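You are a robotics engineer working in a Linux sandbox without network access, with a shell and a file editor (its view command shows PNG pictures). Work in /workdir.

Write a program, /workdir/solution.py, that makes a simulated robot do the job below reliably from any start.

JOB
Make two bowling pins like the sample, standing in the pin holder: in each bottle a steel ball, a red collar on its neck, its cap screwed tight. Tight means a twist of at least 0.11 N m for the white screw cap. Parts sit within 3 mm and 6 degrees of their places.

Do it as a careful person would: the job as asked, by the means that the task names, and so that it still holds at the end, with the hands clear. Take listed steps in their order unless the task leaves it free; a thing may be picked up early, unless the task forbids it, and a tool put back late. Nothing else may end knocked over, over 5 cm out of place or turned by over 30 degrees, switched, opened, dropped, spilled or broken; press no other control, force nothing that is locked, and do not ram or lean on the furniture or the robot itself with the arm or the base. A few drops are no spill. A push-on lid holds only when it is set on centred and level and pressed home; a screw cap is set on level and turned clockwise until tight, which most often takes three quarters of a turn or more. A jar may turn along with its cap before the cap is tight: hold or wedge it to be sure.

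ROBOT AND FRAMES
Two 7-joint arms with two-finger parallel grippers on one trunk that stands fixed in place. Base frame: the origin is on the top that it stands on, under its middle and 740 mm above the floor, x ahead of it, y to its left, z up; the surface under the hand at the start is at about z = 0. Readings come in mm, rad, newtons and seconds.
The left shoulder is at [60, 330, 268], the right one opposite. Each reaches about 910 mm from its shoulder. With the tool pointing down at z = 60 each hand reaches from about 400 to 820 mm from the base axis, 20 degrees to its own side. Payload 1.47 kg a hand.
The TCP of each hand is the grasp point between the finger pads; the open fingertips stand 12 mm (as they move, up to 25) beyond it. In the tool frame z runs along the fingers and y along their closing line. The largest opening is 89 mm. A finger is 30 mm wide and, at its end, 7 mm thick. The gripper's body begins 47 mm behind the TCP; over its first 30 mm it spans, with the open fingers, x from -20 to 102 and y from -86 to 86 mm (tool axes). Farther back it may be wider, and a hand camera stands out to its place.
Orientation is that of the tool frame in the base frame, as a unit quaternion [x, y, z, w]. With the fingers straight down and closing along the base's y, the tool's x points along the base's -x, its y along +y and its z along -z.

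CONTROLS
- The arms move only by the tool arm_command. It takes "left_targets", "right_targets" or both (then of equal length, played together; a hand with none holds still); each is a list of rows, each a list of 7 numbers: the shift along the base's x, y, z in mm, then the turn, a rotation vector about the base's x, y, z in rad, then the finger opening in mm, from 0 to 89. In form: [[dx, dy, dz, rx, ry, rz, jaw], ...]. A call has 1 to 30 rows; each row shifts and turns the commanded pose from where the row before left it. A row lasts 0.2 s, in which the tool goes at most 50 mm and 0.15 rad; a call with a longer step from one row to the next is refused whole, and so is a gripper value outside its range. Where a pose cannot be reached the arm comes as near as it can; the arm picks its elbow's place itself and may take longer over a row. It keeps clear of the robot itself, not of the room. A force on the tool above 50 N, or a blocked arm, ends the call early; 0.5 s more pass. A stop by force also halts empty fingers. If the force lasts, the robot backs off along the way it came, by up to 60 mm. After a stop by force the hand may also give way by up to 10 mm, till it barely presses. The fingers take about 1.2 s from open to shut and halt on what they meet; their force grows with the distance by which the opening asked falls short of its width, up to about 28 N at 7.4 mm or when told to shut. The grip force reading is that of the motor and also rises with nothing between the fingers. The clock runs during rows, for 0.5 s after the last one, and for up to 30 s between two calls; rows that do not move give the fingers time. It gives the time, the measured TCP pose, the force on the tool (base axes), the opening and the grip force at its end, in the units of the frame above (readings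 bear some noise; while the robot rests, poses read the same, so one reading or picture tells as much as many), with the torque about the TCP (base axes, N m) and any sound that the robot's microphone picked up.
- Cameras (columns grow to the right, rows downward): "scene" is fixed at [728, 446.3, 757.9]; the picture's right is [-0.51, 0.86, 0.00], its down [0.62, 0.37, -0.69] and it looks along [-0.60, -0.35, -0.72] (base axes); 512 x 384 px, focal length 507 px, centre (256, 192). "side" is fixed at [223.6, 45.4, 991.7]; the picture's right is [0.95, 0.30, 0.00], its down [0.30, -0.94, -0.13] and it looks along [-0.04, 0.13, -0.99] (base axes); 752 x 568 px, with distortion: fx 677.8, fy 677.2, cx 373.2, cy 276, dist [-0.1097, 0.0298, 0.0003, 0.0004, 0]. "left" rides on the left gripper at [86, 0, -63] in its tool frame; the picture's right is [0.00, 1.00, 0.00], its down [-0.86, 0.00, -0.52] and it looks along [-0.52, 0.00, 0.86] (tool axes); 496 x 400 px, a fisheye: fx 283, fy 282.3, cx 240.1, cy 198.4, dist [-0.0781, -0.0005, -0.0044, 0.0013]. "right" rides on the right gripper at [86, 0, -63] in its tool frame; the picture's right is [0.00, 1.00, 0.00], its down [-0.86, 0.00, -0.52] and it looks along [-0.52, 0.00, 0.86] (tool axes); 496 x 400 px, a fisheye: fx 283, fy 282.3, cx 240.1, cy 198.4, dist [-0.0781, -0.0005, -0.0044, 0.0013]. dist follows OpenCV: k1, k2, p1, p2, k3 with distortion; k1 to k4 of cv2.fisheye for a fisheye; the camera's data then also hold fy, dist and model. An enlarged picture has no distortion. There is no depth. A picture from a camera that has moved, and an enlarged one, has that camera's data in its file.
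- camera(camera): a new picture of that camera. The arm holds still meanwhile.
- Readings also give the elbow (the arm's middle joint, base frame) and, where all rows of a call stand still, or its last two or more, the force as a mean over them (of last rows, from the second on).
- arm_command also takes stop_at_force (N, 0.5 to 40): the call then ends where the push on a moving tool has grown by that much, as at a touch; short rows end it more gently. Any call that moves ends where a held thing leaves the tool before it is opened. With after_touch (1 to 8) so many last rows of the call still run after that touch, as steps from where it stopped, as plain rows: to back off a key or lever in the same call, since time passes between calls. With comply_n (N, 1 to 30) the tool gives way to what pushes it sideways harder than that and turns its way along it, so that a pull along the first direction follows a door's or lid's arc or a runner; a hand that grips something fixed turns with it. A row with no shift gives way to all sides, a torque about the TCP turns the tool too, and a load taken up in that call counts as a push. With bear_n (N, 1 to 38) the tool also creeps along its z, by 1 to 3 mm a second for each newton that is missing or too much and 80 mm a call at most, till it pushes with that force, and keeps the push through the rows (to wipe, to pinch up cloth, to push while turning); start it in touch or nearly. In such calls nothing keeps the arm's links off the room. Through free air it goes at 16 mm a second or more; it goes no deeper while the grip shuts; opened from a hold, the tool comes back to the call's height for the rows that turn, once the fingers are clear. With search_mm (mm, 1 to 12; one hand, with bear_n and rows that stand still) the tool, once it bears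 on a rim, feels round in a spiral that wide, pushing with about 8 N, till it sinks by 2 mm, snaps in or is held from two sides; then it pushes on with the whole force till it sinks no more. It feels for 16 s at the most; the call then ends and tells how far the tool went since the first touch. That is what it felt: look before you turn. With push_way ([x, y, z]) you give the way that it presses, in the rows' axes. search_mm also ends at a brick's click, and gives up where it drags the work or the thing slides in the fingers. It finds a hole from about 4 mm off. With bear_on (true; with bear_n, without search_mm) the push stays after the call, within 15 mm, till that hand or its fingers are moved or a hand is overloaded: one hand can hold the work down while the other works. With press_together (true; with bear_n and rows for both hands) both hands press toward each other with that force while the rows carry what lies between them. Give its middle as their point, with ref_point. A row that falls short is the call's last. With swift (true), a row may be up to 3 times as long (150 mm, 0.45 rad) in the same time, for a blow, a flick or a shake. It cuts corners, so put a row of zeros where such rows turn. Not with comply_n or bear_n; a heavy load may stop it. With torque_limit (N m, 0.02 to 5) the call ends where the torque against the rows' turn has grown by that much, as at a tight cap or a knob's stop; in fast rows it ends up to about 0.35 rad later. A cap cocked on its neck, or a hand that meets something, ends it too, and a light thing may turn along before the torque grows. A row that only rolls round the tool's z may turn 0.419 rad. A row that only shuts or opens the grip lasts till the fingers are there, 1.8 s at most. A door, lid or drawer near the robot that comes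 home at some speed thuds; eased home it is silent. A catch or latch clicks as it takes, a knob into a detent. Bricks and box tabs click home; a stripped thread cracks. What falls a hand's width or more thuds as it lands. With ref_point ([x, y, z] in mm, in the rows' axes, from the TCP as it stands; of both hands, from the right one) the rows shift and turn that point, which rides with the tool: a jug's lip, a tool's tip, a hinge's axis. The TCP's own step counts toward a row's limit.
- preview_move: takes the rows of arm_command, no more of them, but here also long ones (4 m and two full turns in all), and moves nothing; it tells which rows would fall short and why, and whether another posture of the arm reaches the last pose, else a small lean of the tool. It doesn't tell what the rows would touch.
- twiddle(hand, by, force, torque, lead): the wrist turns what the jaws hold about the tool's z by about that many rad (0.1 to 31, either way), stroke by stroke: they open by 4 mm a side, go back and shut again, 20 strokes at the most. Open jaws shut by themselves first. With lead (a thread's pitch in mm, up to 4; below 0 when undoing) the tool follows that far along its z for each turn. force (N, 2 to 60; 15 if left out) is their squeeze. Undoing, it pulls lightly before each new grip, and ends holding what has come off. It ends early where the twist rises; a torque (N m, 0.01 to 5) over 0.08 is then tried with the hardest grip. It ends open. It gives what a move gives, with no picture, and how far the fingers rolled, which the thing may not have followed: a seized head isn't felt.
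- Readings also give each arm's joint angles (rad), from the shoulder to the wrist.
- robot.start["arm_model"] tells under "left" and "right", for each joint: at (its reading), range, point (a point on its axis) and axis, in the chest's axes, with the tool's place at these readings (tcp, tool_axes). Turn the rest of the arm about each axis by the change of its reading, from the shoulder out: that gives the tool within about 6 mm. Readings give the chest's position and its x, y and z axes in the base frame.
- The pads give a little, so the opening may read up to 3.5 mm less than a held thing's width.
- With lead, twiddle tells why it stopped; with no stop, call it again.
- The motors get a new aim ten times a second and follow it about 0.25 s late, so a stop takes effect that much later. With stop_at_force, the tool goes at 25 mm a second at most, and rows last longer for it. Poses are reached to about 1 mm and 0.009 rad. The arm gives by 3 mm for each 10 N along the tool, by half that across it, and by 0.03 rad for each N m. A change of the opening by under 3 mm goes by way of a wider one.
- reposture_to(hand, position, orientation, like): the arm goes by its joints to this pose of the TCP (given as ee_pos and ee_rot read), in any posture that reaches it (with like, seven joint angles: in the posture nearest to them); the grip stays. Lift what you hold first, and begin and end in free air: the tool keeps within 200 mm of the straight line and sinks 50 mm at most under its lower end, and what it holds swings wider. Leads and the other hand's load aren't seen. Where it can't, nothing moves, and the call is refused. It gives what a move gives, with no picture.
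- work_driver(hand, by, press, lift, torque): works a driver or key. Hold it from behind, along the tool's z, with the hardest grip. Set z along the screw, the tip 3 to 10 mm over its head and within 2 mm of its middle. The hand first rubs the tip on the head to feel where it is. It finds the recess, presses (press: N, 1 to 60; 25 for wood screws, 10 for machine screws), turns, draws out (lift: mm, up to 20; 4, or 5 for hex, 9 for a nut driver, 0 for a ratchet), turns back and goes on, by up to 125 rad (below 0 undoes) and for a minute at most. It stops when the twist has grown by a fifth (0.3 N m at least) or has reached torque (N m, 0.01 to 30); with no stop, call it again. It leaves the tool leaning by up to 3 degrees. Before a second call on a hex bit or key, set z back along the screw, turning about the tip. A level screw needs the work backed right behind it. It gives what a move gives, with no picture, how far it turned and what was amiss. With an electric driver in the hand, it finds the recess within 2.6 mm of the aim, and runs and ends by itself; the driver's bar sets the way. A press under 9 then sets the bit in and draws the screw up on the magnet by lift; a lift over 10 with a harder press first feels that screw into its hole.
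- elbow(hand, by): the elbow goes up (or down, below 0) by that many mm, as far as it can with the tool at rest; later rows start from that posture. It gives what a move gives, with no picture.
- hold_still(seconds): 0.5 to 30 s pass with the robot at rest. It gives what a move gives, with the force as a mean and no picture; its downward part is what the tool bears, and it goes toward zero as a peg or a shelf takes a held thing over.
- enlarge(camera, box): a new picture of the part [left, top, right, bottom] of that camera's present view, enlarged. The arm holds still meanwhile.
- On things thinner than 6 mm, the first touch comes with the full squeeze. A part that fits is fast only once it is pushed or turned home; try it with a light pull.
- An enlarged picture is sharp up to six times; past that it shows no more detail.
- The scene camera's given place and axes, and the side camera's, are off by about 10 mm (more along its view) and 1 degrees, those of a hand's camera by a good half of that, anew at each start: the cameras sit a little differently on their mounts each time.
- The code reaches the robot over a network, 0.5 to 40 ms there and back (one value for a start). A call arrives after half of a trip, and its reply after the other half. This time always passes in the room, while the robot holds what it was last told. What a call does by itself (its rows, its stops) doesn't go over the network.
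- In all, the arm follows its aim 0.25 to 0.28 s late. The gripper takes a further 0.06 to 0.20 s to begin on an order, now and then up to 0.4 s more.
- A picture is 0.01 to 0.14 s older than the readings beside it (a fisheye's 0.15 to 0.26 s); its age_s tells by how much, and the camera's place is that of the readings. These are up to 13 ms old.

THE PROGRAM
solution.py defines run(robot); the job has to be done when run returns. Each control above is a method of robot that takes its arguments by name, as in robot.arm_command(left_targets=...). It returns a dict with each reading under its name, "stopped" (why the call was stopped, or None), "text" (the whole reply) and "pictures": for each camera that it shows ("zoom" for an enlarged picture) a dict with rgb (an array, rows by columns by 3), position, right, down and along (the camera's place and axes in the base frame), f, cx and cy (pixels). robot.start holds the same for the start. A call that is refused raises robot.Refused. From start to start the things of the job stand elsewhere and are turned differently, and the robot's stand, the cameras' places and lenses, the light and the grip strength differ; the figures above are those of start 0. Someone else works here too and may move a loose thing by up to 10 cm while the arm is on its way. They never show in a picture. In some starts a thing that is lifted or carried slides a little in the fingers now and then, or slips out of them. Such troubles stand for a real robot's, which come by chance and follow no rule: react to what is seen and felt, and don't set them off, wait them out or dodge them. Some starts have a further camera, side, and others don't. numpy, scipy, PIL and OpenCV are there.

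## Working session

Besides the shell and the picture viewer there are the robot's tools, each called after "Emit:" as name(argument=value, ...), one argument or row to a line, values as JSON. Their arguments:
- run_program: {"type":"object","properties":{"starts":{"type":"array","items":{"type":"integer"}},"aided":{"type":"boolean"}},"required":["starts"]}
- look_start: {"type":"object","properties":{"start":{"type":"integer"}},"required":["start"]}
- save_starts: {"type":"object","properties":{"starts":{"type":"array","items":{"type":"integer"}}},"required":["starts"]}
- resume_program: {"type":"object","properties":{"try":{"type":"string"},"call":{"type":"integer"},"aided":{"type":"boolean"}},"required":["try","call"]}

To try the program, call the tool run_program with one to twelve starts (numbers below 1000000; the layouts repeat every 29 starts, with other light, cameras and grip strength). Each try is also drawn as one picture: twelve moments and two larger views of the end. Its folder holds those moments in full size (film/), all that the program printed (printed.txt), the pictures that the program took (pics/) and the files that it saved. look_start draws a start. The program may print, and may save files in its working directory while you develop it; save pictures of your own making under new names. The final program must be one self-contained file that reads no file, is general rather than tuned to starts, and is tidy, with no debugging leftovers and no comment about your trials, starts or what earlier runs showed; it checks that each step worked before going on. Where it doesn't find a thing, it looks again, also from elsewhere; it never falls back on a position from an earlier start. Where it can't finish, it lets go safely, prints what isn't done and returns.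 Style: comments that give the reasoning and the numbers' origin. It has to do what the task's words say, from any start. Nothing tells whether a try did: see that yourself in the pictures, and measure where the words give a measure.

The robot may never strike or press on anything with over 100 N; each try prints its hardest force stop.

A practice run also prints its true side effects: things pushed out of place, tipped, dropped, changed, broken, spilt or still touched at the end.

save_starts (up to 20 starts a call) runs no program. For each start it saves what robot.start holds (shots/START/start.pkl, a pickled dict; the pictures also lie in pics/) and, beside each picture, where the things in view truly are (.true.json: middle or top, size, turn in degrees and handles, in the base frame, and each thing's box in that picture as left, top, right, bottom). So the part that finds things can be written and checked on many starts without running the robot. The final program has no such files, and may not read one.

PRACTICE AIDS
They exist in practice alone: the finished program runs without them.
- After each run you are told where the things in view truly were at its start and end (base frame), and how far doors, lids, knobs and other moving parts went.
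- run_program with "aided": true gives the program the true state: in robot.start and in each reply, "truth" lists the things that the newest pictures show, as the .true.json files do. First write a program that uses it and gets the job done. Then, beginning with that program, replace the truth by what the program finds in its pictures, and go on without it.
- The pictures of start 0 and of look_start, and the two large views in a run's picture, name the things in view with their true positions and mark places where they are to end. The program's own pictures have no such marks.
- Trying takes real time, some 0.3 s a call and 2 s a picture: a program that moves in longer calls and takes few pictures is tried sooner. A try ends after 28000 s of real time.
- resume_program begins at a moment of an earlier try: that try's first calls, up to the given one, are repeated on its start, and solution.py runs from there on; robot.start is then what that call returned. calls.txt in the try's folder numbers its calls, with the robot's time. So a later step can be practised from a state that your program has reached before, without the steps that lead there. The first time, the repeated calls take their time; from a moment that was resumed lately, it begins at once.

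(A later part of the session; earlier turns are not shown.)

View /workdir/v/m.png

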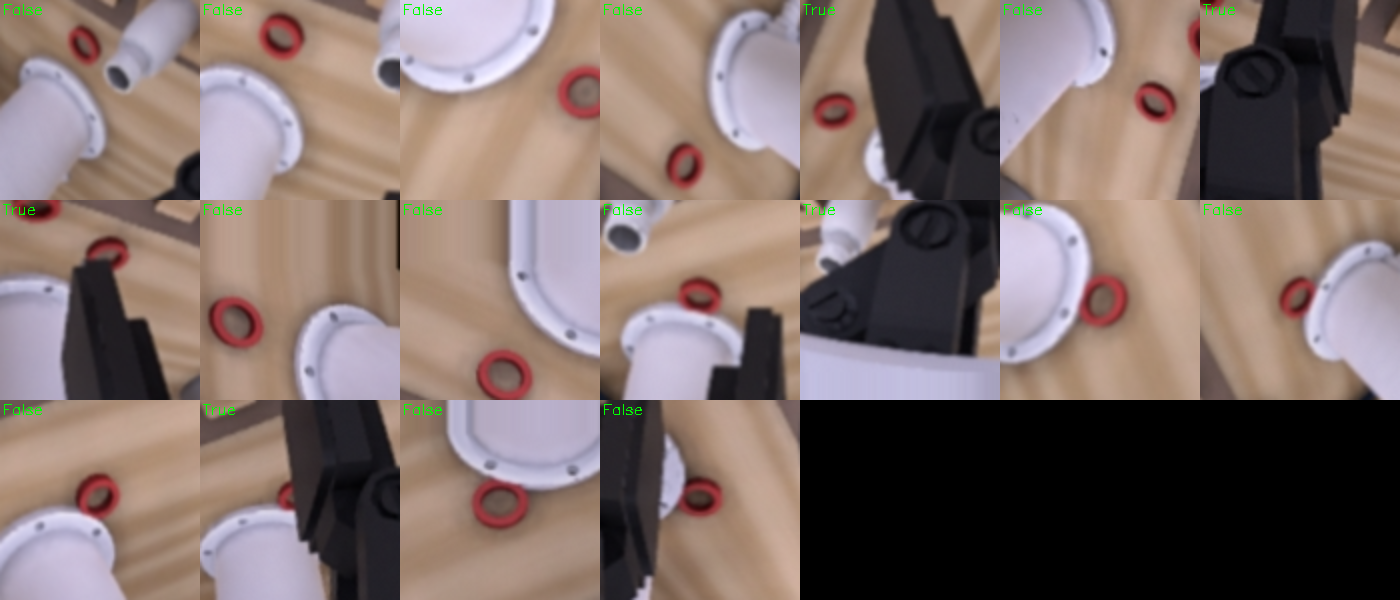

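```bash
cd /workdir && ls src && wc -l src/*.py && cat src/f_plan.py
```

```text
a_head.py
b_arm.py
c_camera.py
d_find.py
e_rig.py
f_plan.py
g_job.py
   53 src/a_head.py
  306 src/b_arm.py
  261 src/c_camera.py
  397 src/d_find.py
  183 src/e_rig.py
  259 src/f_plan.py
  443 src/g_job.py
 1902 total
# ---------------------------------------------------------------- grips

APPROACH = 85.0  # how far back along the fingers a part is looked at before it is taken
LIFT = 14.0  # how far it is raised straight up before the hand draws back again
# The fingertips' height above a part's underside. Low parts need all of the pads that they can get.
TIP_CLEARANCE = {'cap': 4.0, 'collar': 1.0, 'ball': 1.0}
RELEASE = 14.0  # how much wider than a part the fingers open to let go
HOOKED = ('collar', 'cap')  # the parts that go over the neck
BOTTLE_GRIP = 6.0  # above its middle: still on the straight wall, and well over the holder


@dataclass
class Grip:
    """A way to hold a part: the tool's pose in the part's frame, and the opening to come in with."""
    pos: np.ndarray
    axes: np.ndarray
    lean: float
    opening: float
    cost: float

    def on(self, part):
        return part.world(self.pos), part.axes @ self.axes

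    def holding(self, kind):
        return Part(kind, -self.pos @ self.axes, self.axes.T)


def grip_point(kind, lean, lift=0.0):
    """Where the part's middle lies in the tool frame. Low parts are taken with the fingertips
    just off the table, or `lift` higher; the more the tool leans, the nearer to their low corner."""
    up, sine, side = tool_down(0, lean)[2], abs(np.sin(lean)), np.sign(lean)
    if kind == 'bottle':
        return np.array([0, 0, 12 + lift]) - BOTTLE_GRIP * up
    tip, height = fingertip(2 * RADIUS[kind]), HALF_HEIGHT[kind] - TIP_CLEARANCE[kind] - lift
    if kind == 'ball':  # it shoots out unless its middle is well on the pads: equally far from both edges
        inset = height / (np.cos(lean) + sine)
        return np.array([side * (FINGER_HALF_WIDTH - inset), 0, tip - inset])
    inset = min(FINGER_HALF_WIDTH, 2.5 / max(sine, 1e-3))
    return np.array([side * (FINGER_HALF_WIDTH - inset), 0, tip]) + (height - inset * sine) * up


def grips(rig, hand, part, step):
    """For each turn (in steps of so many degrees) and lean of the tool, the best way to set
    the fingers round a part. Cheapest first."""
    width, ways = 2 * RADIUS[part.kind], []
    # To clear a neighbour, the fingers may be set higher (mm: cost) or to one side of the part's middle.
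    lifts = {'bottle': {0: 0, 4: 1}, 'ball': {0: 0, 1.5: 1.5, 3: 5, 4: 8},
             'collar': {0: 0, 1: 0.7, 3: 2, 5: 3.5}, 'cap': {0: 0, 2: 1, 4: 2}}[part.kind]
    asides = {'bottle': [0], 'ball': [0, -5, 5, -9, 9]}.get(part.kind, [0, -6, 6])
    for lean in np.radians([0, -15, -30, -45, 15, 30] + ([-60, -75] if part.tilt > 0.8 else [])):
        for yaw in np.radians(np.arange(0, 360, step)):
            axes = tool_down(yaw, lean)
            world = part.axes @ axes
            # A leaning tool has less of the pads on the part, and sees less if its camera dips.
            cost = 2.5 * abs(world[2, 1]) + (1 + world[2, 2]) * 4 + abs(lean) * (2 if lean > 0 else 0.8)
            if world[2, 2] < -0.68 and abs(world[2, 1]) < 0.4:
                ways += [(len(ways), axes, aside * rot_z(yaw)[:, 0] - axes @ grip_point(part.kind, lean, lift), lean,
                          cost + lifts[lift] + abs(aside) / 8) for lift in lifts for aside in ([0] if lean else asides)]
    family, axes, pos, lean, cost = map(np.array, zip(*ways))
    poses = part.world(pos), part.axes @ axes
    # Shutting fingers may nudge a loose neighbour aside, but must not scrape on anything fixed.
    shuts = rig.space(hand, width, without=rig.table.loose).tool_gaps(*poses) > 0.3
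    found = {}
    for opening, extra in ((width + 20, 0.0), (width + 10, 0.7)):
        space = rig.space(hand, opening, without=[part])
        clear = sum(space.tool_gaps(*poses, wider) > 0.3 for wider in (0, 2, 5, 9))
        for i in np.flatnonzero(shuts & (clear > 0)):
            grip = Grip(pos[i], axes[i], lean[i], opening, cost[i] + extra + (3.0, 1.4, 0.5, 0.0)[clear[i] - 1])
            found[family[i]] = min(found.get(family[i], grip), grip, key=lambda g: g.cost)
    return sorted(found.values(), key=lambda g: g.cost)


@dataclass
class Taking:
    """A part, the hand and grip for it, the posture to come from, and the plan for setting it down."""
    part: Part
    hand: str
    grip: Grip
    posture: np.ndarray
    onward: tuple


def plan_taking(rig, part, step, onward, failed):
    """The cheapest way to take a part. `onward(hand, held)` plans how to set it down again from
    that grip, and gives the cost first, or None. Grips like the `failed` tool poses cost more."""
    options = [(hand, grip) for hand in HANDS if flat_gap(part.pos, SHOULDER[hand]) < 830
               for grip in grips(rig, hand, part, step)]
    for _, grip in options:
        pos, axes = grip.on(part)
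        grip.cost += 3 * sum(flat_gap(pos, old[0]) < 30 and abs(axes - old[1]).max() < 0.5 for old in failed)
    best, later, feasible = (np.inf, None), {}, 0
    for hand, grip in sorted(options, key=lambda option: option[1].cost):
        if grip.cost + 1.0 > best[0] or feasible > 24:
            break
        pos, axes = grip.on(part)
        if later.get((hand, grip.lean), 0) is None:
            continue
        way = [pos - APPROACH * axes[:, 2], pos - APPROACH / 2 * axes[:, 2], pos, pos + LIFT * UP]
        space = rig.space(hand, grip.opening, without=[part])
        found = best_posture(space, [(at, axes) for at in way], rig.joints(hand))
        if found:
            if (hand, grip.lean) not in later:
                later[hand, grip.lean] = onward(hand, grip.holding(part.kind))
            if then := later[hand, grip.lean]:
                feasible += 1
                taking = Taking(part, hand, grip, found[1][0], then)
                best = min(best, (grip.cost + found[0] + then[0], taking), key=lambda pair: pair[0])
    return best[1]


def upright(held, yaw):
    """Tool axes that stand a held part upright, with the camera facing along yaw. A slant across
    the pads is within the error of measurement up to 0.1 rad; beyond that the part is wedged so."""
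    along, across = np.arctan2(-held.axis[0], -held.axis[2]), np.arcsin(held.axis[1]) * (abs(held.axis[1]) > 0.1)
    return tool_down(yaw) @ Rotation.from_euler('XY', [-across, -along]).as_matrix()


def setting_origin(held, axes):
    """Where the TCP is to be, from the seat of a held part's middle. A part may have slid so deep
    between the fingers that it is their tips which meet what it is set on."""
    foot = axes @ held.world([0, 0, -HALF_HEIGHT[held.kind]])
    tips = fingertip(2 * RADIUS[held.kind]) * axes[2, 2] - FINGER_HALF_WIDTH * abs(axes[2, 0])
    return (max(0, foot[2] + 1 - tips) - HALF_HEIGHT[held.kind]) * UP - foot


def tipped(axes):
    """Tool axes at which a collar or cap is hooked over the neck: tipped toward the plumb line, or past it."""
    return axes @ rot_y(-0.33 if axes[2, 0] > 0.1 else 0.33)


def withdrawn(pos, axes):
    """Where the hand goes after letting go: back along its fingers, and a little up."""
    return pos - 60 * axes[:, 2] + 25 * UP


def plan_setting(rig, hand, held, seat, hover, without, aimed=False):
    """The cost, and the best few postures from which to lower a held part by `hover` onto `seat`:
    a free spot, or with `aimed` its place on a pin."""
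    space, found = rig.space(hand, 2 * RADIUS[held.kind] + RELEASE, without=without), []
    for yaw in np.radians(np.arange(0, 360, 30)):
        axes = upright(held, yaw)
        pos = seat + setting_origin(held, axes)
        way = [(pos + hover * UP, axes), (pos, axes), (withdrawn(pos, axes), axes)]
        if aimed and held.kind != 'bottle':  # straight above the neck, the part would hide it from the camera
            ahead, sight = rot_z(yaw)[:, 0], axes @ (held.pos - CAMERA_AT)
            way[0] = way[0][0] + max(0, 34 - 40 * (sight @ ahead) / -sight[2]) * ahead, axes
        if aimed and held.kind in HOOKED:
            way.insert(1, (seat + (MEETS[held.kind] - HOME[held.kind]) * UP - tipped(axes) @ held.pos, tipped(axes)))
        if held.kind != 'bottle' or space.tool_gaps(pos, axes) > 6:  # it may have slid in the fingers
            found.append(best_posture(space, way, rig.joints(hand)))
    found = sorted(filter(None, found), key=lambda pair: pair[0])
    return (found[0][0] + 2 / len(found), [q[0] for _, q in found[:3]]) if found else None  # few ways mean a tight spot


def plan_looking(rig, point, lean, camera_height):
    """The hand and posture that best look at a point: straight down on it, or without a lean aslant."""
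    found = []
    for hand in rig.seeing:
        space = rig.space(hand, rig.width(hand))
        for yaw in np.radians(np.arange(0, 360, 30)):
            axes = tool_down(yaw, lean)
            pos = np.r_[point[:2], camera_height] - axes @ (CAMERA_AT * [bool(lean), 1, 1])
            best = best_posture(space, [(pos, axes)], rig.joints(hand))
            found += [(best[0] + flat_gap(rig.pose(hand)[0], point) / 200, hand, best[1][0])] if best else []
    if not found:
        raise Setback('no hand can look at the pin')
    return min(found, key=lambda way: way[0])[1:]


HOLD_OPENING, CAP_OPENING = 62.0, 43.0
OVER_CAP = 65.0  # from this far above its grip the hand looks at a cap that it is to turn


def plan_holding(space, place, carry):
    """Ways to take a standing bottle from the side, below its shoulder, and to bring it through
    the shifts in `carry`: cost, the postures on the way, and the tool's pose. Cheapest first."""
    holds = []
    for yaw in np.radians(np.arange(0, 360, 15)):
        for lean, height in ((-1.35, 57), (-1.35, 66), (-1.15, 64)):
            axes = tool_down(yaw, lean)
            pos = np.r_[place[:2], height] - 13 * axes[:, 2]
            way = [withdrawn(pos, axes), pos - 50 * axes[:, 2], pos] + [pos + shift for shift in carry]
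            clear = space.tool_gaps(np.array(way[2:]), axes).min() > 8
            found = clear and best_posture(space, [(at, axes) for at in way])
            if found:
                holds.append((*found, (pos, axes)))
                break
    return sorted(holds, key=lambda hold: hold[0])


def cap_grip(cap, yaw, above=0.0):
    axes = tool_down(yaw)
    return cap + above * UP - axes @ grip_point('cap', 0), axes


def sweep(hand, cap, yaw, posture):
    """The yaws, to both sides of the given one, at which the arm reaches a cap, and its postures."""
    found = {yaw: posture}
    for step in (0.2, -0.2):
        at, q = yaw, posture
        while abs(at - yaw) < 3 and (q := nearest_posture(hand, *cap_grip(cap, at + step), q)) is not None:
            at += step
            if q[3] > 0.75 and abs(q[6]) < 2.85:  # short of the straight elbow and the roll's ends
                found[at] = q
    return np.array(sorted(found)), np.array([found[at] for at in sorted(found)])


@dataclass
class Screwing:
    """One hand turns a cap from above, between two yaws, while the other holds the bottle."""
    hand: str
    above: np.ndarray
    yaws: tuple
    beside: np.ndarray
    hold: tuple
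    carry: list


def longest_stroke(space, turning):
    """The indices of the longest row of free postures: 2.8 rad at most, which one call can turn."""
    runs, count = ndimage.label((space.gaps(turning) >= ROW_ROOM + [0, 6, 5]).all(1))
    stroke = np.flatnonzero(runs == 1 + np.argmax(np.bincount(runs)[1:])) if count else []
    return stroke[max(0, len(stroke) // 2 - 7):][:15]


def screwings(rig, pin, hand, carry):
    """The ways in which that hand can turn a pin's cap, with their costs. Long strokes cost least."""
    other, cap = OTHER[hand], pin.part('cap').pos + (carry[-1] if carry else 0)
    space, tops = rig.space(hand, CAP_OPENING, without=[pin]), []
    for yaw in np.radians(np.arange(0, 360, 30)):
        top = best_posture(space, [cap_grip(cap, yaw, OVER_CAP), cap_grip(cap, yaw)])
        tops += [(*top, yaw)] if top else []
    for top_cost, top, yaw in sorted(tops, key=lambda top: top[0])[:2]:
        yaws, turning = sweep(hand, cap, yaw, top[1])
        links = np.vstack([rig.spheres(hand, rig.parked(hand))] + [rig.spheres(hand, q)[:len(LINK_OF)] for q in top])
        holds = plan_holding(rig.space(other, HOLD_OPENING, None, [pin], links), pin.place, carry)
        for hold_cost, hold, pose in holds[:8]:
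            holding = rig.spheres(other, hold[-1], 2 * RADIUS['bottle'])
            stroke = longest_stroke(rig.space(hand, CAP_OPENING, None, [pin], holding), turning)
            if len(stroke) < 5:
                continue
            ends, middle = tuple(yaws[stroke[[0, -1]]]), turning[stroke[len(stroke) // 2]]
            above = nearest_posture(hand, *cap_grip(cap, np.mean(ends), OVER_CAP), middle)
            if above is not None:
                yield top_cost + hold_cost + 60 / len(stroke), Screwing(hand, above, ends, hold[0], pose, carry)


def plan_screwing(rig, pin):
    """How to tighten a pin's cap. Right in front of an arm's foot there is no room for both
    hands; there the holding hand lifts the pin out and brings it before the holder."""
    along, across, _ = rig.table.holder.axes.T
    front = 80 * np.sign(across[0]) * across
    for carry in ([], [32 * UP, 32 * UP + front, front - 100 * pin.side * along]):
        plans = [plan for holding in rig.seeing for plan in screwings(rig, pin, OTHER[holding], carry)]
        if plans:  # after a setback another one is tried
            return sorted(plans, key=lambda plan: plan[0])[3 * pin.setbacks % len(plans)][1]
    return None
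```

View /workdir/v/m.png

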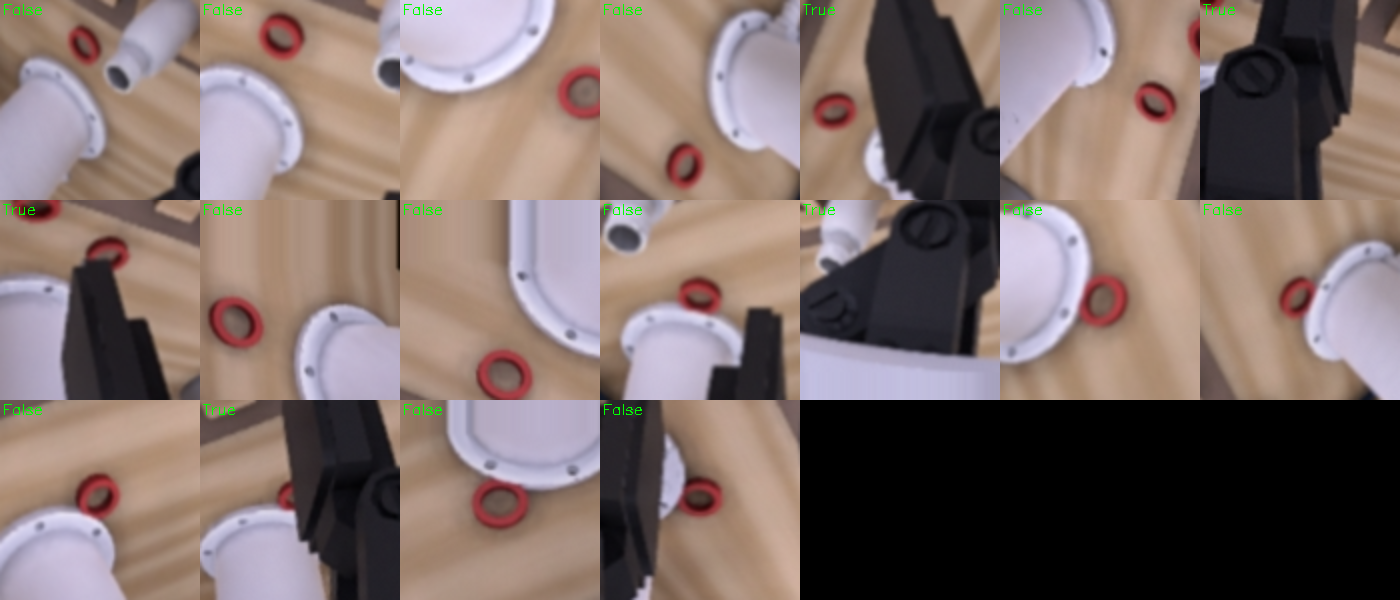

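```bash
cd /workdir && cat src/a_head.py src/b_arm.py
```

```text
"""Make two bowling pins: bottle into the holder, ball in, collar on, cap screwed tight.

The hand cameras survey the table and are calibrated from those same pictures. Each part
is measured again from close by just before it is taken, and once more in the fingers.
The holder does not grip a bottle, so one hand holds it while the other tightens the cap.
Lengths are in mm, angles in rad, and all places are in the base frame.
"""
import heapq
import itertools
import time
from dataclasses import dataclass

import cv2
import numpy as np
from scipy import ndimage
from scipy.linalg import block_diag
from scipy.spatial.distance import cdist
from scipy.spatial.transform import Rotation

HANDS = ('left', 'right')
OTHER = {'left': 'right', 'right': 'left'}
UP = np.array([0.0, 0.0, 1.0])


class Setback(Exception):
    """A step did not work; the job looks at the table again and tries anew."""


def unit(v):
    return v / (np.linalg.norm(v, axis=-1, keepdims=True) + 1e-12)


def flat_gap(a, b):
    """Horizontal distance between two places."""
    return float(np.hypot(a[0] - b[0], a[1] - b[1]))


def rot_z(a):
    c, s, o = np.cos(a), np.sin(a), np.zeros(np.shape(a))
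    return np.stack([c, -s, o, s, c, o, o, o, o + 1], -1).reshape(np.shape(a) + (3, 3))


def rot_y(a):
    c, s, o = np.cos(a), np.sin(a), np.zeros(np.shape(a))
    return np.stack([c, o, s, o, o + 1, o, -s, o, c], -1).reshape(np.shape(a) + (3, 3))


def tool_down(yaw, lean=0.0):
    """Tool axes with a level closing line. The camera faces along yaw; a positive lean
    swings the fingers from straight down toward that direction."""
    return rot_z(yaw) @ rot_y(np.pi - lean)


# ---------------------------------------------------------------- kinematics

# Link vectors and joint ranges as robot.start["arm_model"] gives them, reduced to the
# pose with all joints at zero. The left arm is the mirror image of the right one.
SHOULDER = {'left': np.array([60.0, 330, 268]), 'right': np.array([60.0, -330, 268])}
JOINT_SIGN = {'left': np.array([-1.0, 1, -1, 1, -1, 1, -1]), 'right': np.ones(7)}
UPPER_ARM = np.array([52.5, 0, 293])
FOREARM = np.array([-77.5, 0, 342.5])
WRIST_TO_TCP = np.array([-76, 0, 246.8])
HALF_TURN = np.diag([-1.0, -1, 1])
JOINT_LOW = np.array([-3.054, -2.024, -3.054, -0.052, -3.054, -1.658, -3.054])
JOINT_HIGH = np.array([3.054, 2.059, 3.054, 3.159, 3.054, 3.106, 3.054])


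def link_frames(hand, q):
    """Axes and origins of the seven links for one posture or many; the last is the tool."""
    t = np.asarray(q) * JOINT_SIGN[hand]
    axes = [rot_z(t[..., 0])]
    for j in range(1, 7):
        axes.append(axes[-1] @ (rot_y if j % 2 else rot_z)(t[..., j]))
    axes[6] = axes[6] @ HALF_TURN
    shoulder = SHOULDER[hand] + 0 * t[..., :3]
    elbow = shoulder + axes[2] @ UPPER_ARM
    wrist = elbow + axes[3] @ FOREARM
    return axes, [shoulder] * 3 + [elbow, wrist, wrist, wrist + axes[5] @ WRIST_TO_TCP]


def tool_pose(hand, q):
    axes, origins = link_frames(hand, q)
    return origins[6], axes[6]


def postures(hand, pos, axes, samples=240):
    """All postures that reach a tool pose: joint 7 is sampled, the rest follow in closed form.
    They keep clear of the joints' ends and of the straight elbow, so that rows can go on. Those
    with the forearm turned over are left out, since the robot finds no way into them."""
    t7 = np.linspace(JOINT_LOW[6], JOINT_HIGH[6], samples)
    r6 = axes @ HALF_TURN @ rot_z(-t7)
    wrist = pos - SHOULDER[hand] - r6 @ WRIST_TO_TCP
    a, b = np.linalg.norm(UPPER_ARM), np.linalg.norm(FOREARM)
    cos4 = ((wrist ** 2).sum(1) - a * a - b * b) / (2 * a * b)
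    t4 = (np.arctan2(UPPER_ARM[0], UPPER_ARM[2]) - np.arctan2(FOREARM[0], FOREARM[2])
          + np.arccos(np.clip(cos4, -1, 1)))
    in4 = rot_y(-t4) @ UPPER_ARM + FOREARM
    in6 = np.einsum('nji,nj->ni', r6, wrist)
    sin5 = -in6[:, 1] / (in4[:, 0] + 1e-9)
    valid = (cos4 > -1) & (cos4 < 0.94) & (abs(sin5) < 1)
    t5 = np.arcsin(np.clip(sin5, -1, 1))
    t6 = np.arctan2(in4[:, 0] * np.cos(t5), in4[:, 2]) - np.arctan2(in6[:, 0], in6[:, 2])
    r3 = r6 @ rot_y(-t6) @ rot_z(-t5) @ rot_y(-t4)
    found = []
    for s in (1, -1):
        q = JOINT_SIGN[hand] * np.stack([
            np.arctan2(s * r3[:, 1, 2], s * r3[:, 0, 2]), s * np.arccos(np.clip(r3[:, 2, 2], -1, 1)),
            np.arctan2(s * r3[:, 2, 1], -s * r3[:, 2, 0]), t4, t5,
            (t6 + np.pi) % (2 * np.pi) - np.pi, t7], 1)
        found.append(q[valid & ((q > JOINT_LOW + 0.12) & (q < JOINT_HIGH - 0.12)).all(1)])
    return np.vstack(found)


def nearest_posture(hand, pos, axes, like):
    """The posture that short rows from `like` lead to, or None where they would fall short."""
    q = np.array(like, float)
    for _ in range(25):
        frames, origins = link_frames(hand, q)
        error = np.r_[(pos - origins[6]) / 300, Rotation.from_matrix(axes @ frames[6].T).as_rotvec()]
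        if np.linalg.norm(error) < 3e-4:
            return q if (q > JOINT_LOW + 0.05).all() and (q < JOINT_HIGH - 0.05).all() else None
        hinge = np.array([frames[j][:, 1 if j % 2 else 2] for j in range(7)]) * JOINT_SIGN[hand][:, None]
        jacobian = np.c_[np.cross(hinge, origins[6] - np.array(origins)) / 300, hinge].T
        step = jacobian.T @ np.linalg.solve(jacobian @ jacobian.T + 1e-3 * np.eye(6), error)
        q += step * min(1.0, 0.25 / abs(step).max())
    return None


def plain_posture(hand, bearing, reach, height, roll=0.0):
    """The posture with the whole arm in one upright plane and the fingers straight down."""
    wrist = np.array([reach + WRIST_TO_TCP[0], height + WRIST_TO_TCP[2] - SHOULDER[hand][2]])
    a, b, c = np.linalg.norm(UPPER_ARM), np.linalg.norm(FOREARM), np.linalg.norm(wrist)
    upper, fore = np.arctan2(UPPER_ARM[0], UPPER_ARM[2]), np.arctan2(FOREARM[0], FOREARM[2])
    t2 = np.arctan2(*wrist) - np.arccos((a * a + c * c - b * b) / (2 * a * c)) - upper
    t4 = upper - fore + np.arccos((c * c - a * a - b * b) / (2 * a * b))
    return np.array([bearing * JOINT_SIGN[hand][0], t2, 0, t4, 0, np.pi - t2 - t4, roll])


# ---------------------------------------------------------------- shapes and clearance

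def chain(*knots):
    """Spheres (x, y, z, radius) strung closely along a polyline."""
    knots = np.array(knots, float)
    spheres = [knots[:1]]
    for a, b in zip(knots, knots[1:]):
        count = int(np.ceil(np.linalg.norm((b - a)[:3]) / min(a[3], b[3])))
        spheres.append(np.linspace(a, b, count + 1)[1:])
    return np.vstack(spheres)


# The left arm's links, each in its own frame, traced from pictures of the robot.
LINKS = [
    np.vstack([chain((0, 0, -268, 64), (0, 0, -215, 50), (0, 0, -110, 50), (0, 20, 0, 48), (0, -70, 0, 48))]),
    chain((0, -70, 40, 47), (0, -70, 110, 46), (0, 0, 110, 46)),
    chain((0, 0, 160, 44), (0, 0, 260, 42), (52, 70, 293, 46)),
    chain((0, 70, 0, 44), (-77, 70, 70, 42), (-77, -10, 75, 42), (-77, 0, 170, 42)),
    chain((0, 0, -150, 42), (0, 60, -100, 35), (0, 85, -50, 32), (0, 80, 0, 36)),
    chain((0, 60, 0, 38), (0, -15, 0, 40), (-76, 0, 0, 42), (-76, 0, 60, 40))]
LINK_OF = np.concatenate([np.full(len(link), j) for j, link in enumerate(LINKS)])
# The camera post between the arms and its plate, which the robot does not avoid by itself.
POST = np.vstack([chain((-5, 0, 0, 16), (-145, 0, 800, 16)), [(-8, 0, 65, 36)]]
                 + [chain((-110, y, 78, 15), (56, y, 105, 13)) for y in (-15, 15)])
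# The robot halts any hand that comes into this zone round its left column (mapped with preview_move).
KEEP_OUT = np.array([(67, 333, z, 77.0) for z in range(62, 240, 25)])
# Gripper body, rear box, flange, camera and its boom, in the tool frame.
GRIPPER_BODY = np.array(
    [(4, y, -70, 25) for y in (-30, -10, 10, 30)] + [(0, y, z, 36) for y in (-18, 18) for z in (-105, -135)]
    + [(-42, 0, -98, 22), (0, 0, -175, 50), (90, 0, -80, 22), (72, 0, -98, 15), (52, 0, -113, 15)], float)
FINGER_HALF_WIDTH = 15.0


def fingertip(opening):
    """How far the tips stand beyond the TCP: they swing on 55 mm links, 12 open and 25 at most."""
    return float(np.sqrt(55 ** 2 - (opening / 2 - 9) ** 2) - 30)


def gripper_spheres(opening):
    tip, half = fingertip(opening), opening / 2
    knuckle = np.interp(opening, [0, 16, 37, 55, 89], [55, 61, 69, 76, 87]) - 9
    knuckle_z = np.interp(opening, [0, 16, 37, 55, 89], [-41, -43, -48, -55, -70])
    finger = np.array(
        [(x, half + 3.5, tip - d, 3.5) for x in (-11.5, -4, 4, 11.5) for d in (3.5, 9.5)]
        + [(x, half + 6.5, tip - d, 6.5) for x in (-9, 0, 9) for d in (18, 27, 36)]
        + [(0, half + 9, tip - 46, 11), (0, half + 17, tip - 60, 11), (0, knuckle, knuckle_z, 10),
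           (0, (knuckle + 40) / 2, (knuckle_z - 95) / 2, 13)])
    return np.vstack([finger, finger * [1, -1, 1, 1], GRIPPER_BODY])


def arm_spheres(hand, q):
    """Centres (postures x spheres x 3) and radii of the links' spheres."""
    axes, origins = link_frames(hand, np.atleast_2d(q))
    mirror = [1, 1 if hand == 'left' else -1, 1]
    centres = [(link[:, :3] * mirror) @ axes[j].transpose(0, 2, 1) + origins[j][:, None]
               for j, link in enumerate(LINKS)]
    return np.concatenate(centres, 1), np.concatenate([link[:, 3] for link in LINKS])


def block(centre, top, radius=0.0, half=(0.0, 0.0), yaw=0.0):
    """An upright obstacle: a rectangle grown by a radius, from the table up to its top."""
    return [centre[0], centre[1], np.cos(yaw), np.sin(yaw), half[0], half[1], radius, top]


FAR = 100.0  # obstacles farther than this from all the spheres' centres matter to no plan


def block_distance(points, b):
    """Distance from each point (n x 3) to the nearest block."""
    b = b[near_box(points, np.c_[b[:, :2], np.minimum(b[:, 7], points[:, 2].min())],
                   np.hypot(b[:, 4], b[:, 5]) + b[:, 6])].astype(np.float32)
    x, y, z = points.T[..., None]
    dx, dy = x - b[:, 0], y - b[:, 1]
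    u, v = abs(dx * b[:, 2] + dy * b[:, 3]) - b[:, 4], abs(dy * b[:, 2] - dx * b[:, 3]) - b[:, 5]
    side = np.hypot(np.maximum(u, 0), np.maximum(v, 0)) + np.minimum(np.maximum(u, v), 0) - b[:, 6]
    above = z - b[:, 7]
    distance = np.hypot(np.maximum(side, 0), np.maximum(above, 0)) + np.minimum(np.maximum(side, above), 0)
    return distance.min(1, initial=np.inf)


def sphere_distance(points, spheres):
    spheres = spheres[near_box(points, spheres[:, :3], spheres[:, 3])]
    return (cdist(spheres[:, :3], points) - spheres[:, 3:]).min(0, initial=np.inf)


def near_box(points, centres, radii):
    return np.linalg.norm(centres - np.clip(centres, points.min(0), points.max(0)), axis=1) < radii + FAR


class Space:
    """What one arm has to keep clear of: the things on the table, the walls, the post,
    the other arm and its own base. `tool` holds the spheres of its gripper and load."""

    def __init__(self, hand, tool, blocks, spheres, walls):
        self.hand, self.tool, self.walls = hand, tool, walls
        table_top, post_foot = block((0, 0), 0, half=(3000, 3000)), block((0, 0), 55, 50)
        self.blocks = np.array([table_top, post_foot] + list(blocks))
        self.spheres = np.vstack([POST, spheres])

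    def distance(self, points, wider=0.0):
        (back, left), flat = self.walls, points.reshape(-1, 3).astype(np.float32)
        return np.minimum.reduce([block_distance(flat, self.blocks + wider * np.eye(8)[6]),
                                  sphere_distance(flat, self.spheres) - wider,
                                  flat[:, 0] - back, left - flat[:, 1]]).reshape(points.shape[:-1])

    def tool_gaps(self, pos, axes, wider=0.0):
        """The least room round the tool at one pose or many, were all things `wider`."""
        centres = self.tool[:, :3] @ np.swapaxes(axes, -1, -2) + np.asarray(pos)[..., None, :]
        from_zone = sphere_distance(centres.reshape(-1, 3), KEEP_OUT).reshape(centres.shape[:-1])
        barred = from_zone < 1.4 * wider + self.tool[:, 3] / 4
        return np.where(barred, -1.0, self.distance(centres, wider) - self.tool[:, 3]).min(-1)

    def gaps(self, q):
        """For each posture: the least room round the links, round the tool, and within the arm."""
        q = np.atleast_2d(q)
        centres, radii = arm_spheres(self.hand, q)
        moving = LINK_OF > 0
        links = (self.distance(centres[:, moving]) - radii[moving]).min(1)
        pos, axes = tool_pose(self.hand, q)
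        tool = self.tool[:, :3] @ axes.transpose(0, 2, 1) + pos[:, None]

        def between(a, ra, b, rb):
            square = (a * a).sum(2)[:, :, None] + (b * b).sum(2)[:, None] - 2 * a @ b.transpose(0, 2, 1)
            return (np.sqrt(abs(square)) - ra[:, None] - rb).min((1, 2))
        base, wrist, upper = LINK_OF <= 2, LINK_OF >= 4, LINK_OF <= 3
        own = np.minimum(between(centres[:, wrist], radii[wrist], centres[:, base], radii[base]),
                         between(tool, self.tool[:, 3], centres[:, upper], radii[upper]))
        return np.stack([links, self.tool_gaps(pos, axes), own], 1)


# Room kept by links, tool and within the arm while it travels by its joints. It covers the
# traced shapes' errors and that the joints do not move quite in step.
TRAVEL_ROOM = np.array([22.0, 18.0, 30.0])
ROW_ROOM = np.array([10.0, 0.0, 20.0])  # the same for short, straight moves
JOINT_LEVER = np.array([550, 550, 350, 500, 300, 280, 110])  # mm swept per rad, at most


def leg_is_free(space, a, b, room):
    steps = int(np.linalg.norm((b - a) * JOINT_LEVER) / 18) + 2
    q = np.linspace(a, b, steps)
    return all((space.gaps(part) >= room).all() for part in (q[2::4], np.delete(q, np.s_[2::4], 0)) if len(part))


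def plan_route(space, start, goal, refused):
    """Postures to pass on the way to the goal: the shortest way through a set of tidy postures,
    with each leg checked only once the search comes to use it. `refused` lists legs to avoid."""
    hand = space.hand
    nodes = [start, goal]
    for end in (start, goal):
        pos, axes = tool_pose(hand, end)
        outward = unit((pos - SHOULDER[hand]) * [1, 1, 0])
        for shift in (70 * UP, 170 * UP, 90 * outward, 110 * (UP + outward), 120 * UP - 90 * outward):
            nodes.append(nearest_posture(hand, pos + shift, axes, end))
    for bearing in np.radians(np.arange(-60, 91, 25)) * (1 if hand == 'left' else -1) + (0 if hand == 'left' else 0.4):
        for reach, height in ((300, 230), (430, 230), (330, 380), (520, 300)):
            nodes += [plain_posture(hand, bearing, reach, height, roll) for roll in {start[6], goal[6]}]
    nodes = np.array([q for q in nodes if q is not None])
    gaps = space.gaps(nodes)
    usable = (gaps >= TRAVEL_ROOM).all(1)
    usable[:2] = True
    nodes, gaps = nodes[usable], gaps[usable]
    # A leg that begins or ends in a tight spot only must not get tighter.
    room = np.minimum(TRAVEL_ROOM, gaps - 1.5)
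    length = cdist(nodes * JOINT_LEVER, nodes * JOINT_LEVER) + 250
    for leg in refused:
        length[np.ix_(*(abs(nodes - end)[:, :6].max(1) < 0.3 for end in leg))] += 5000
    queue, came_from = [(0.0, 0.0, 0, 0)], {}
    for _ in range(400):
        while queue and queue[0][2] in came_from:
            heapq.heappop(queue)
        if not queue:
            break
        _, cost, node, parent = heapq.heappop(queue)
        if node and not leg_is_free(space, nodes[parent], nodes[node], np.minimum(room[parent], room[node])):
            continue
        came_from[node] = parent
        if node == 1:
            route = []
            while node:
                route.insert(0, nodes[node])
                node = came_from[node]
            return route
        for nxt in range(len(nodes)):
            if nxt not in came_from:
                so_far = cost + length[node, nxt]
                heapq.heappush(queue, (so_far + (nxt != 1) * length[nxt, 1], so_far, nxt, node))
    return None


def awkwardness(q):
    """Cost of a posture: twisted upper arm or forearm, a reversed shoulder, joints near their ends."""
    near_end = np.maximum(0, 0.5 - np.minimum(q - JOINT_LOW, JOINT_HIGH - q)).sum(-1)
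    reversed_by = np.maximum(0, abs(q[..., 0]) - 1.9)
    return 0.8 * abs(q[..., 2]) + 0.6 * abs(q[..., 4]) + 2 * reversed_by + 2 * near_end


def best_posture(space, poses, like=None):
    """The best posture at the first of `poses`, where the arm arrives by its joints and from
    where rows reach the others. Gives its cost and the postures at all the poses, or None."""
    hand = space.hand
    q = postures(hand, *poses[0]) if space.tool_gaps(*poses[0]) >= TRAVEL_ROOM[1] else []
    if not len(q):
        return None
    cost = awkwardness(q) + (0 if like is None else 0.12 * abs(q - like).sum(1))
    order = np.argsort(cost)
    order = np.r_[order[:12:3], order[12::max(1, len(order) // 24)]]
    q, cost = q[order], cost[order]
    gaps = space.gaps(q)
    cost = cost + np.maximum(0, 50 - gaps[:, 0]) / 25 + np.maximum(0, 35 - gaps[:, 2]) / 25
    fits = (gaps >= TRAVEL_ROOM).all(1)
    for i in np.argsort(np.where(fits, cost, np.inf))[:min(4, fits.sum())]:
        found = [q[i]]
        for pose in poses[1:]:
            found.append(nearest_posture(hand, *pose, found[-1]))
            if found[-1] is None or (space.gaps(found[-1]) < ROW_ROOM).any():
                break
        else:
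            return float(cost[i]), found
    return None
```

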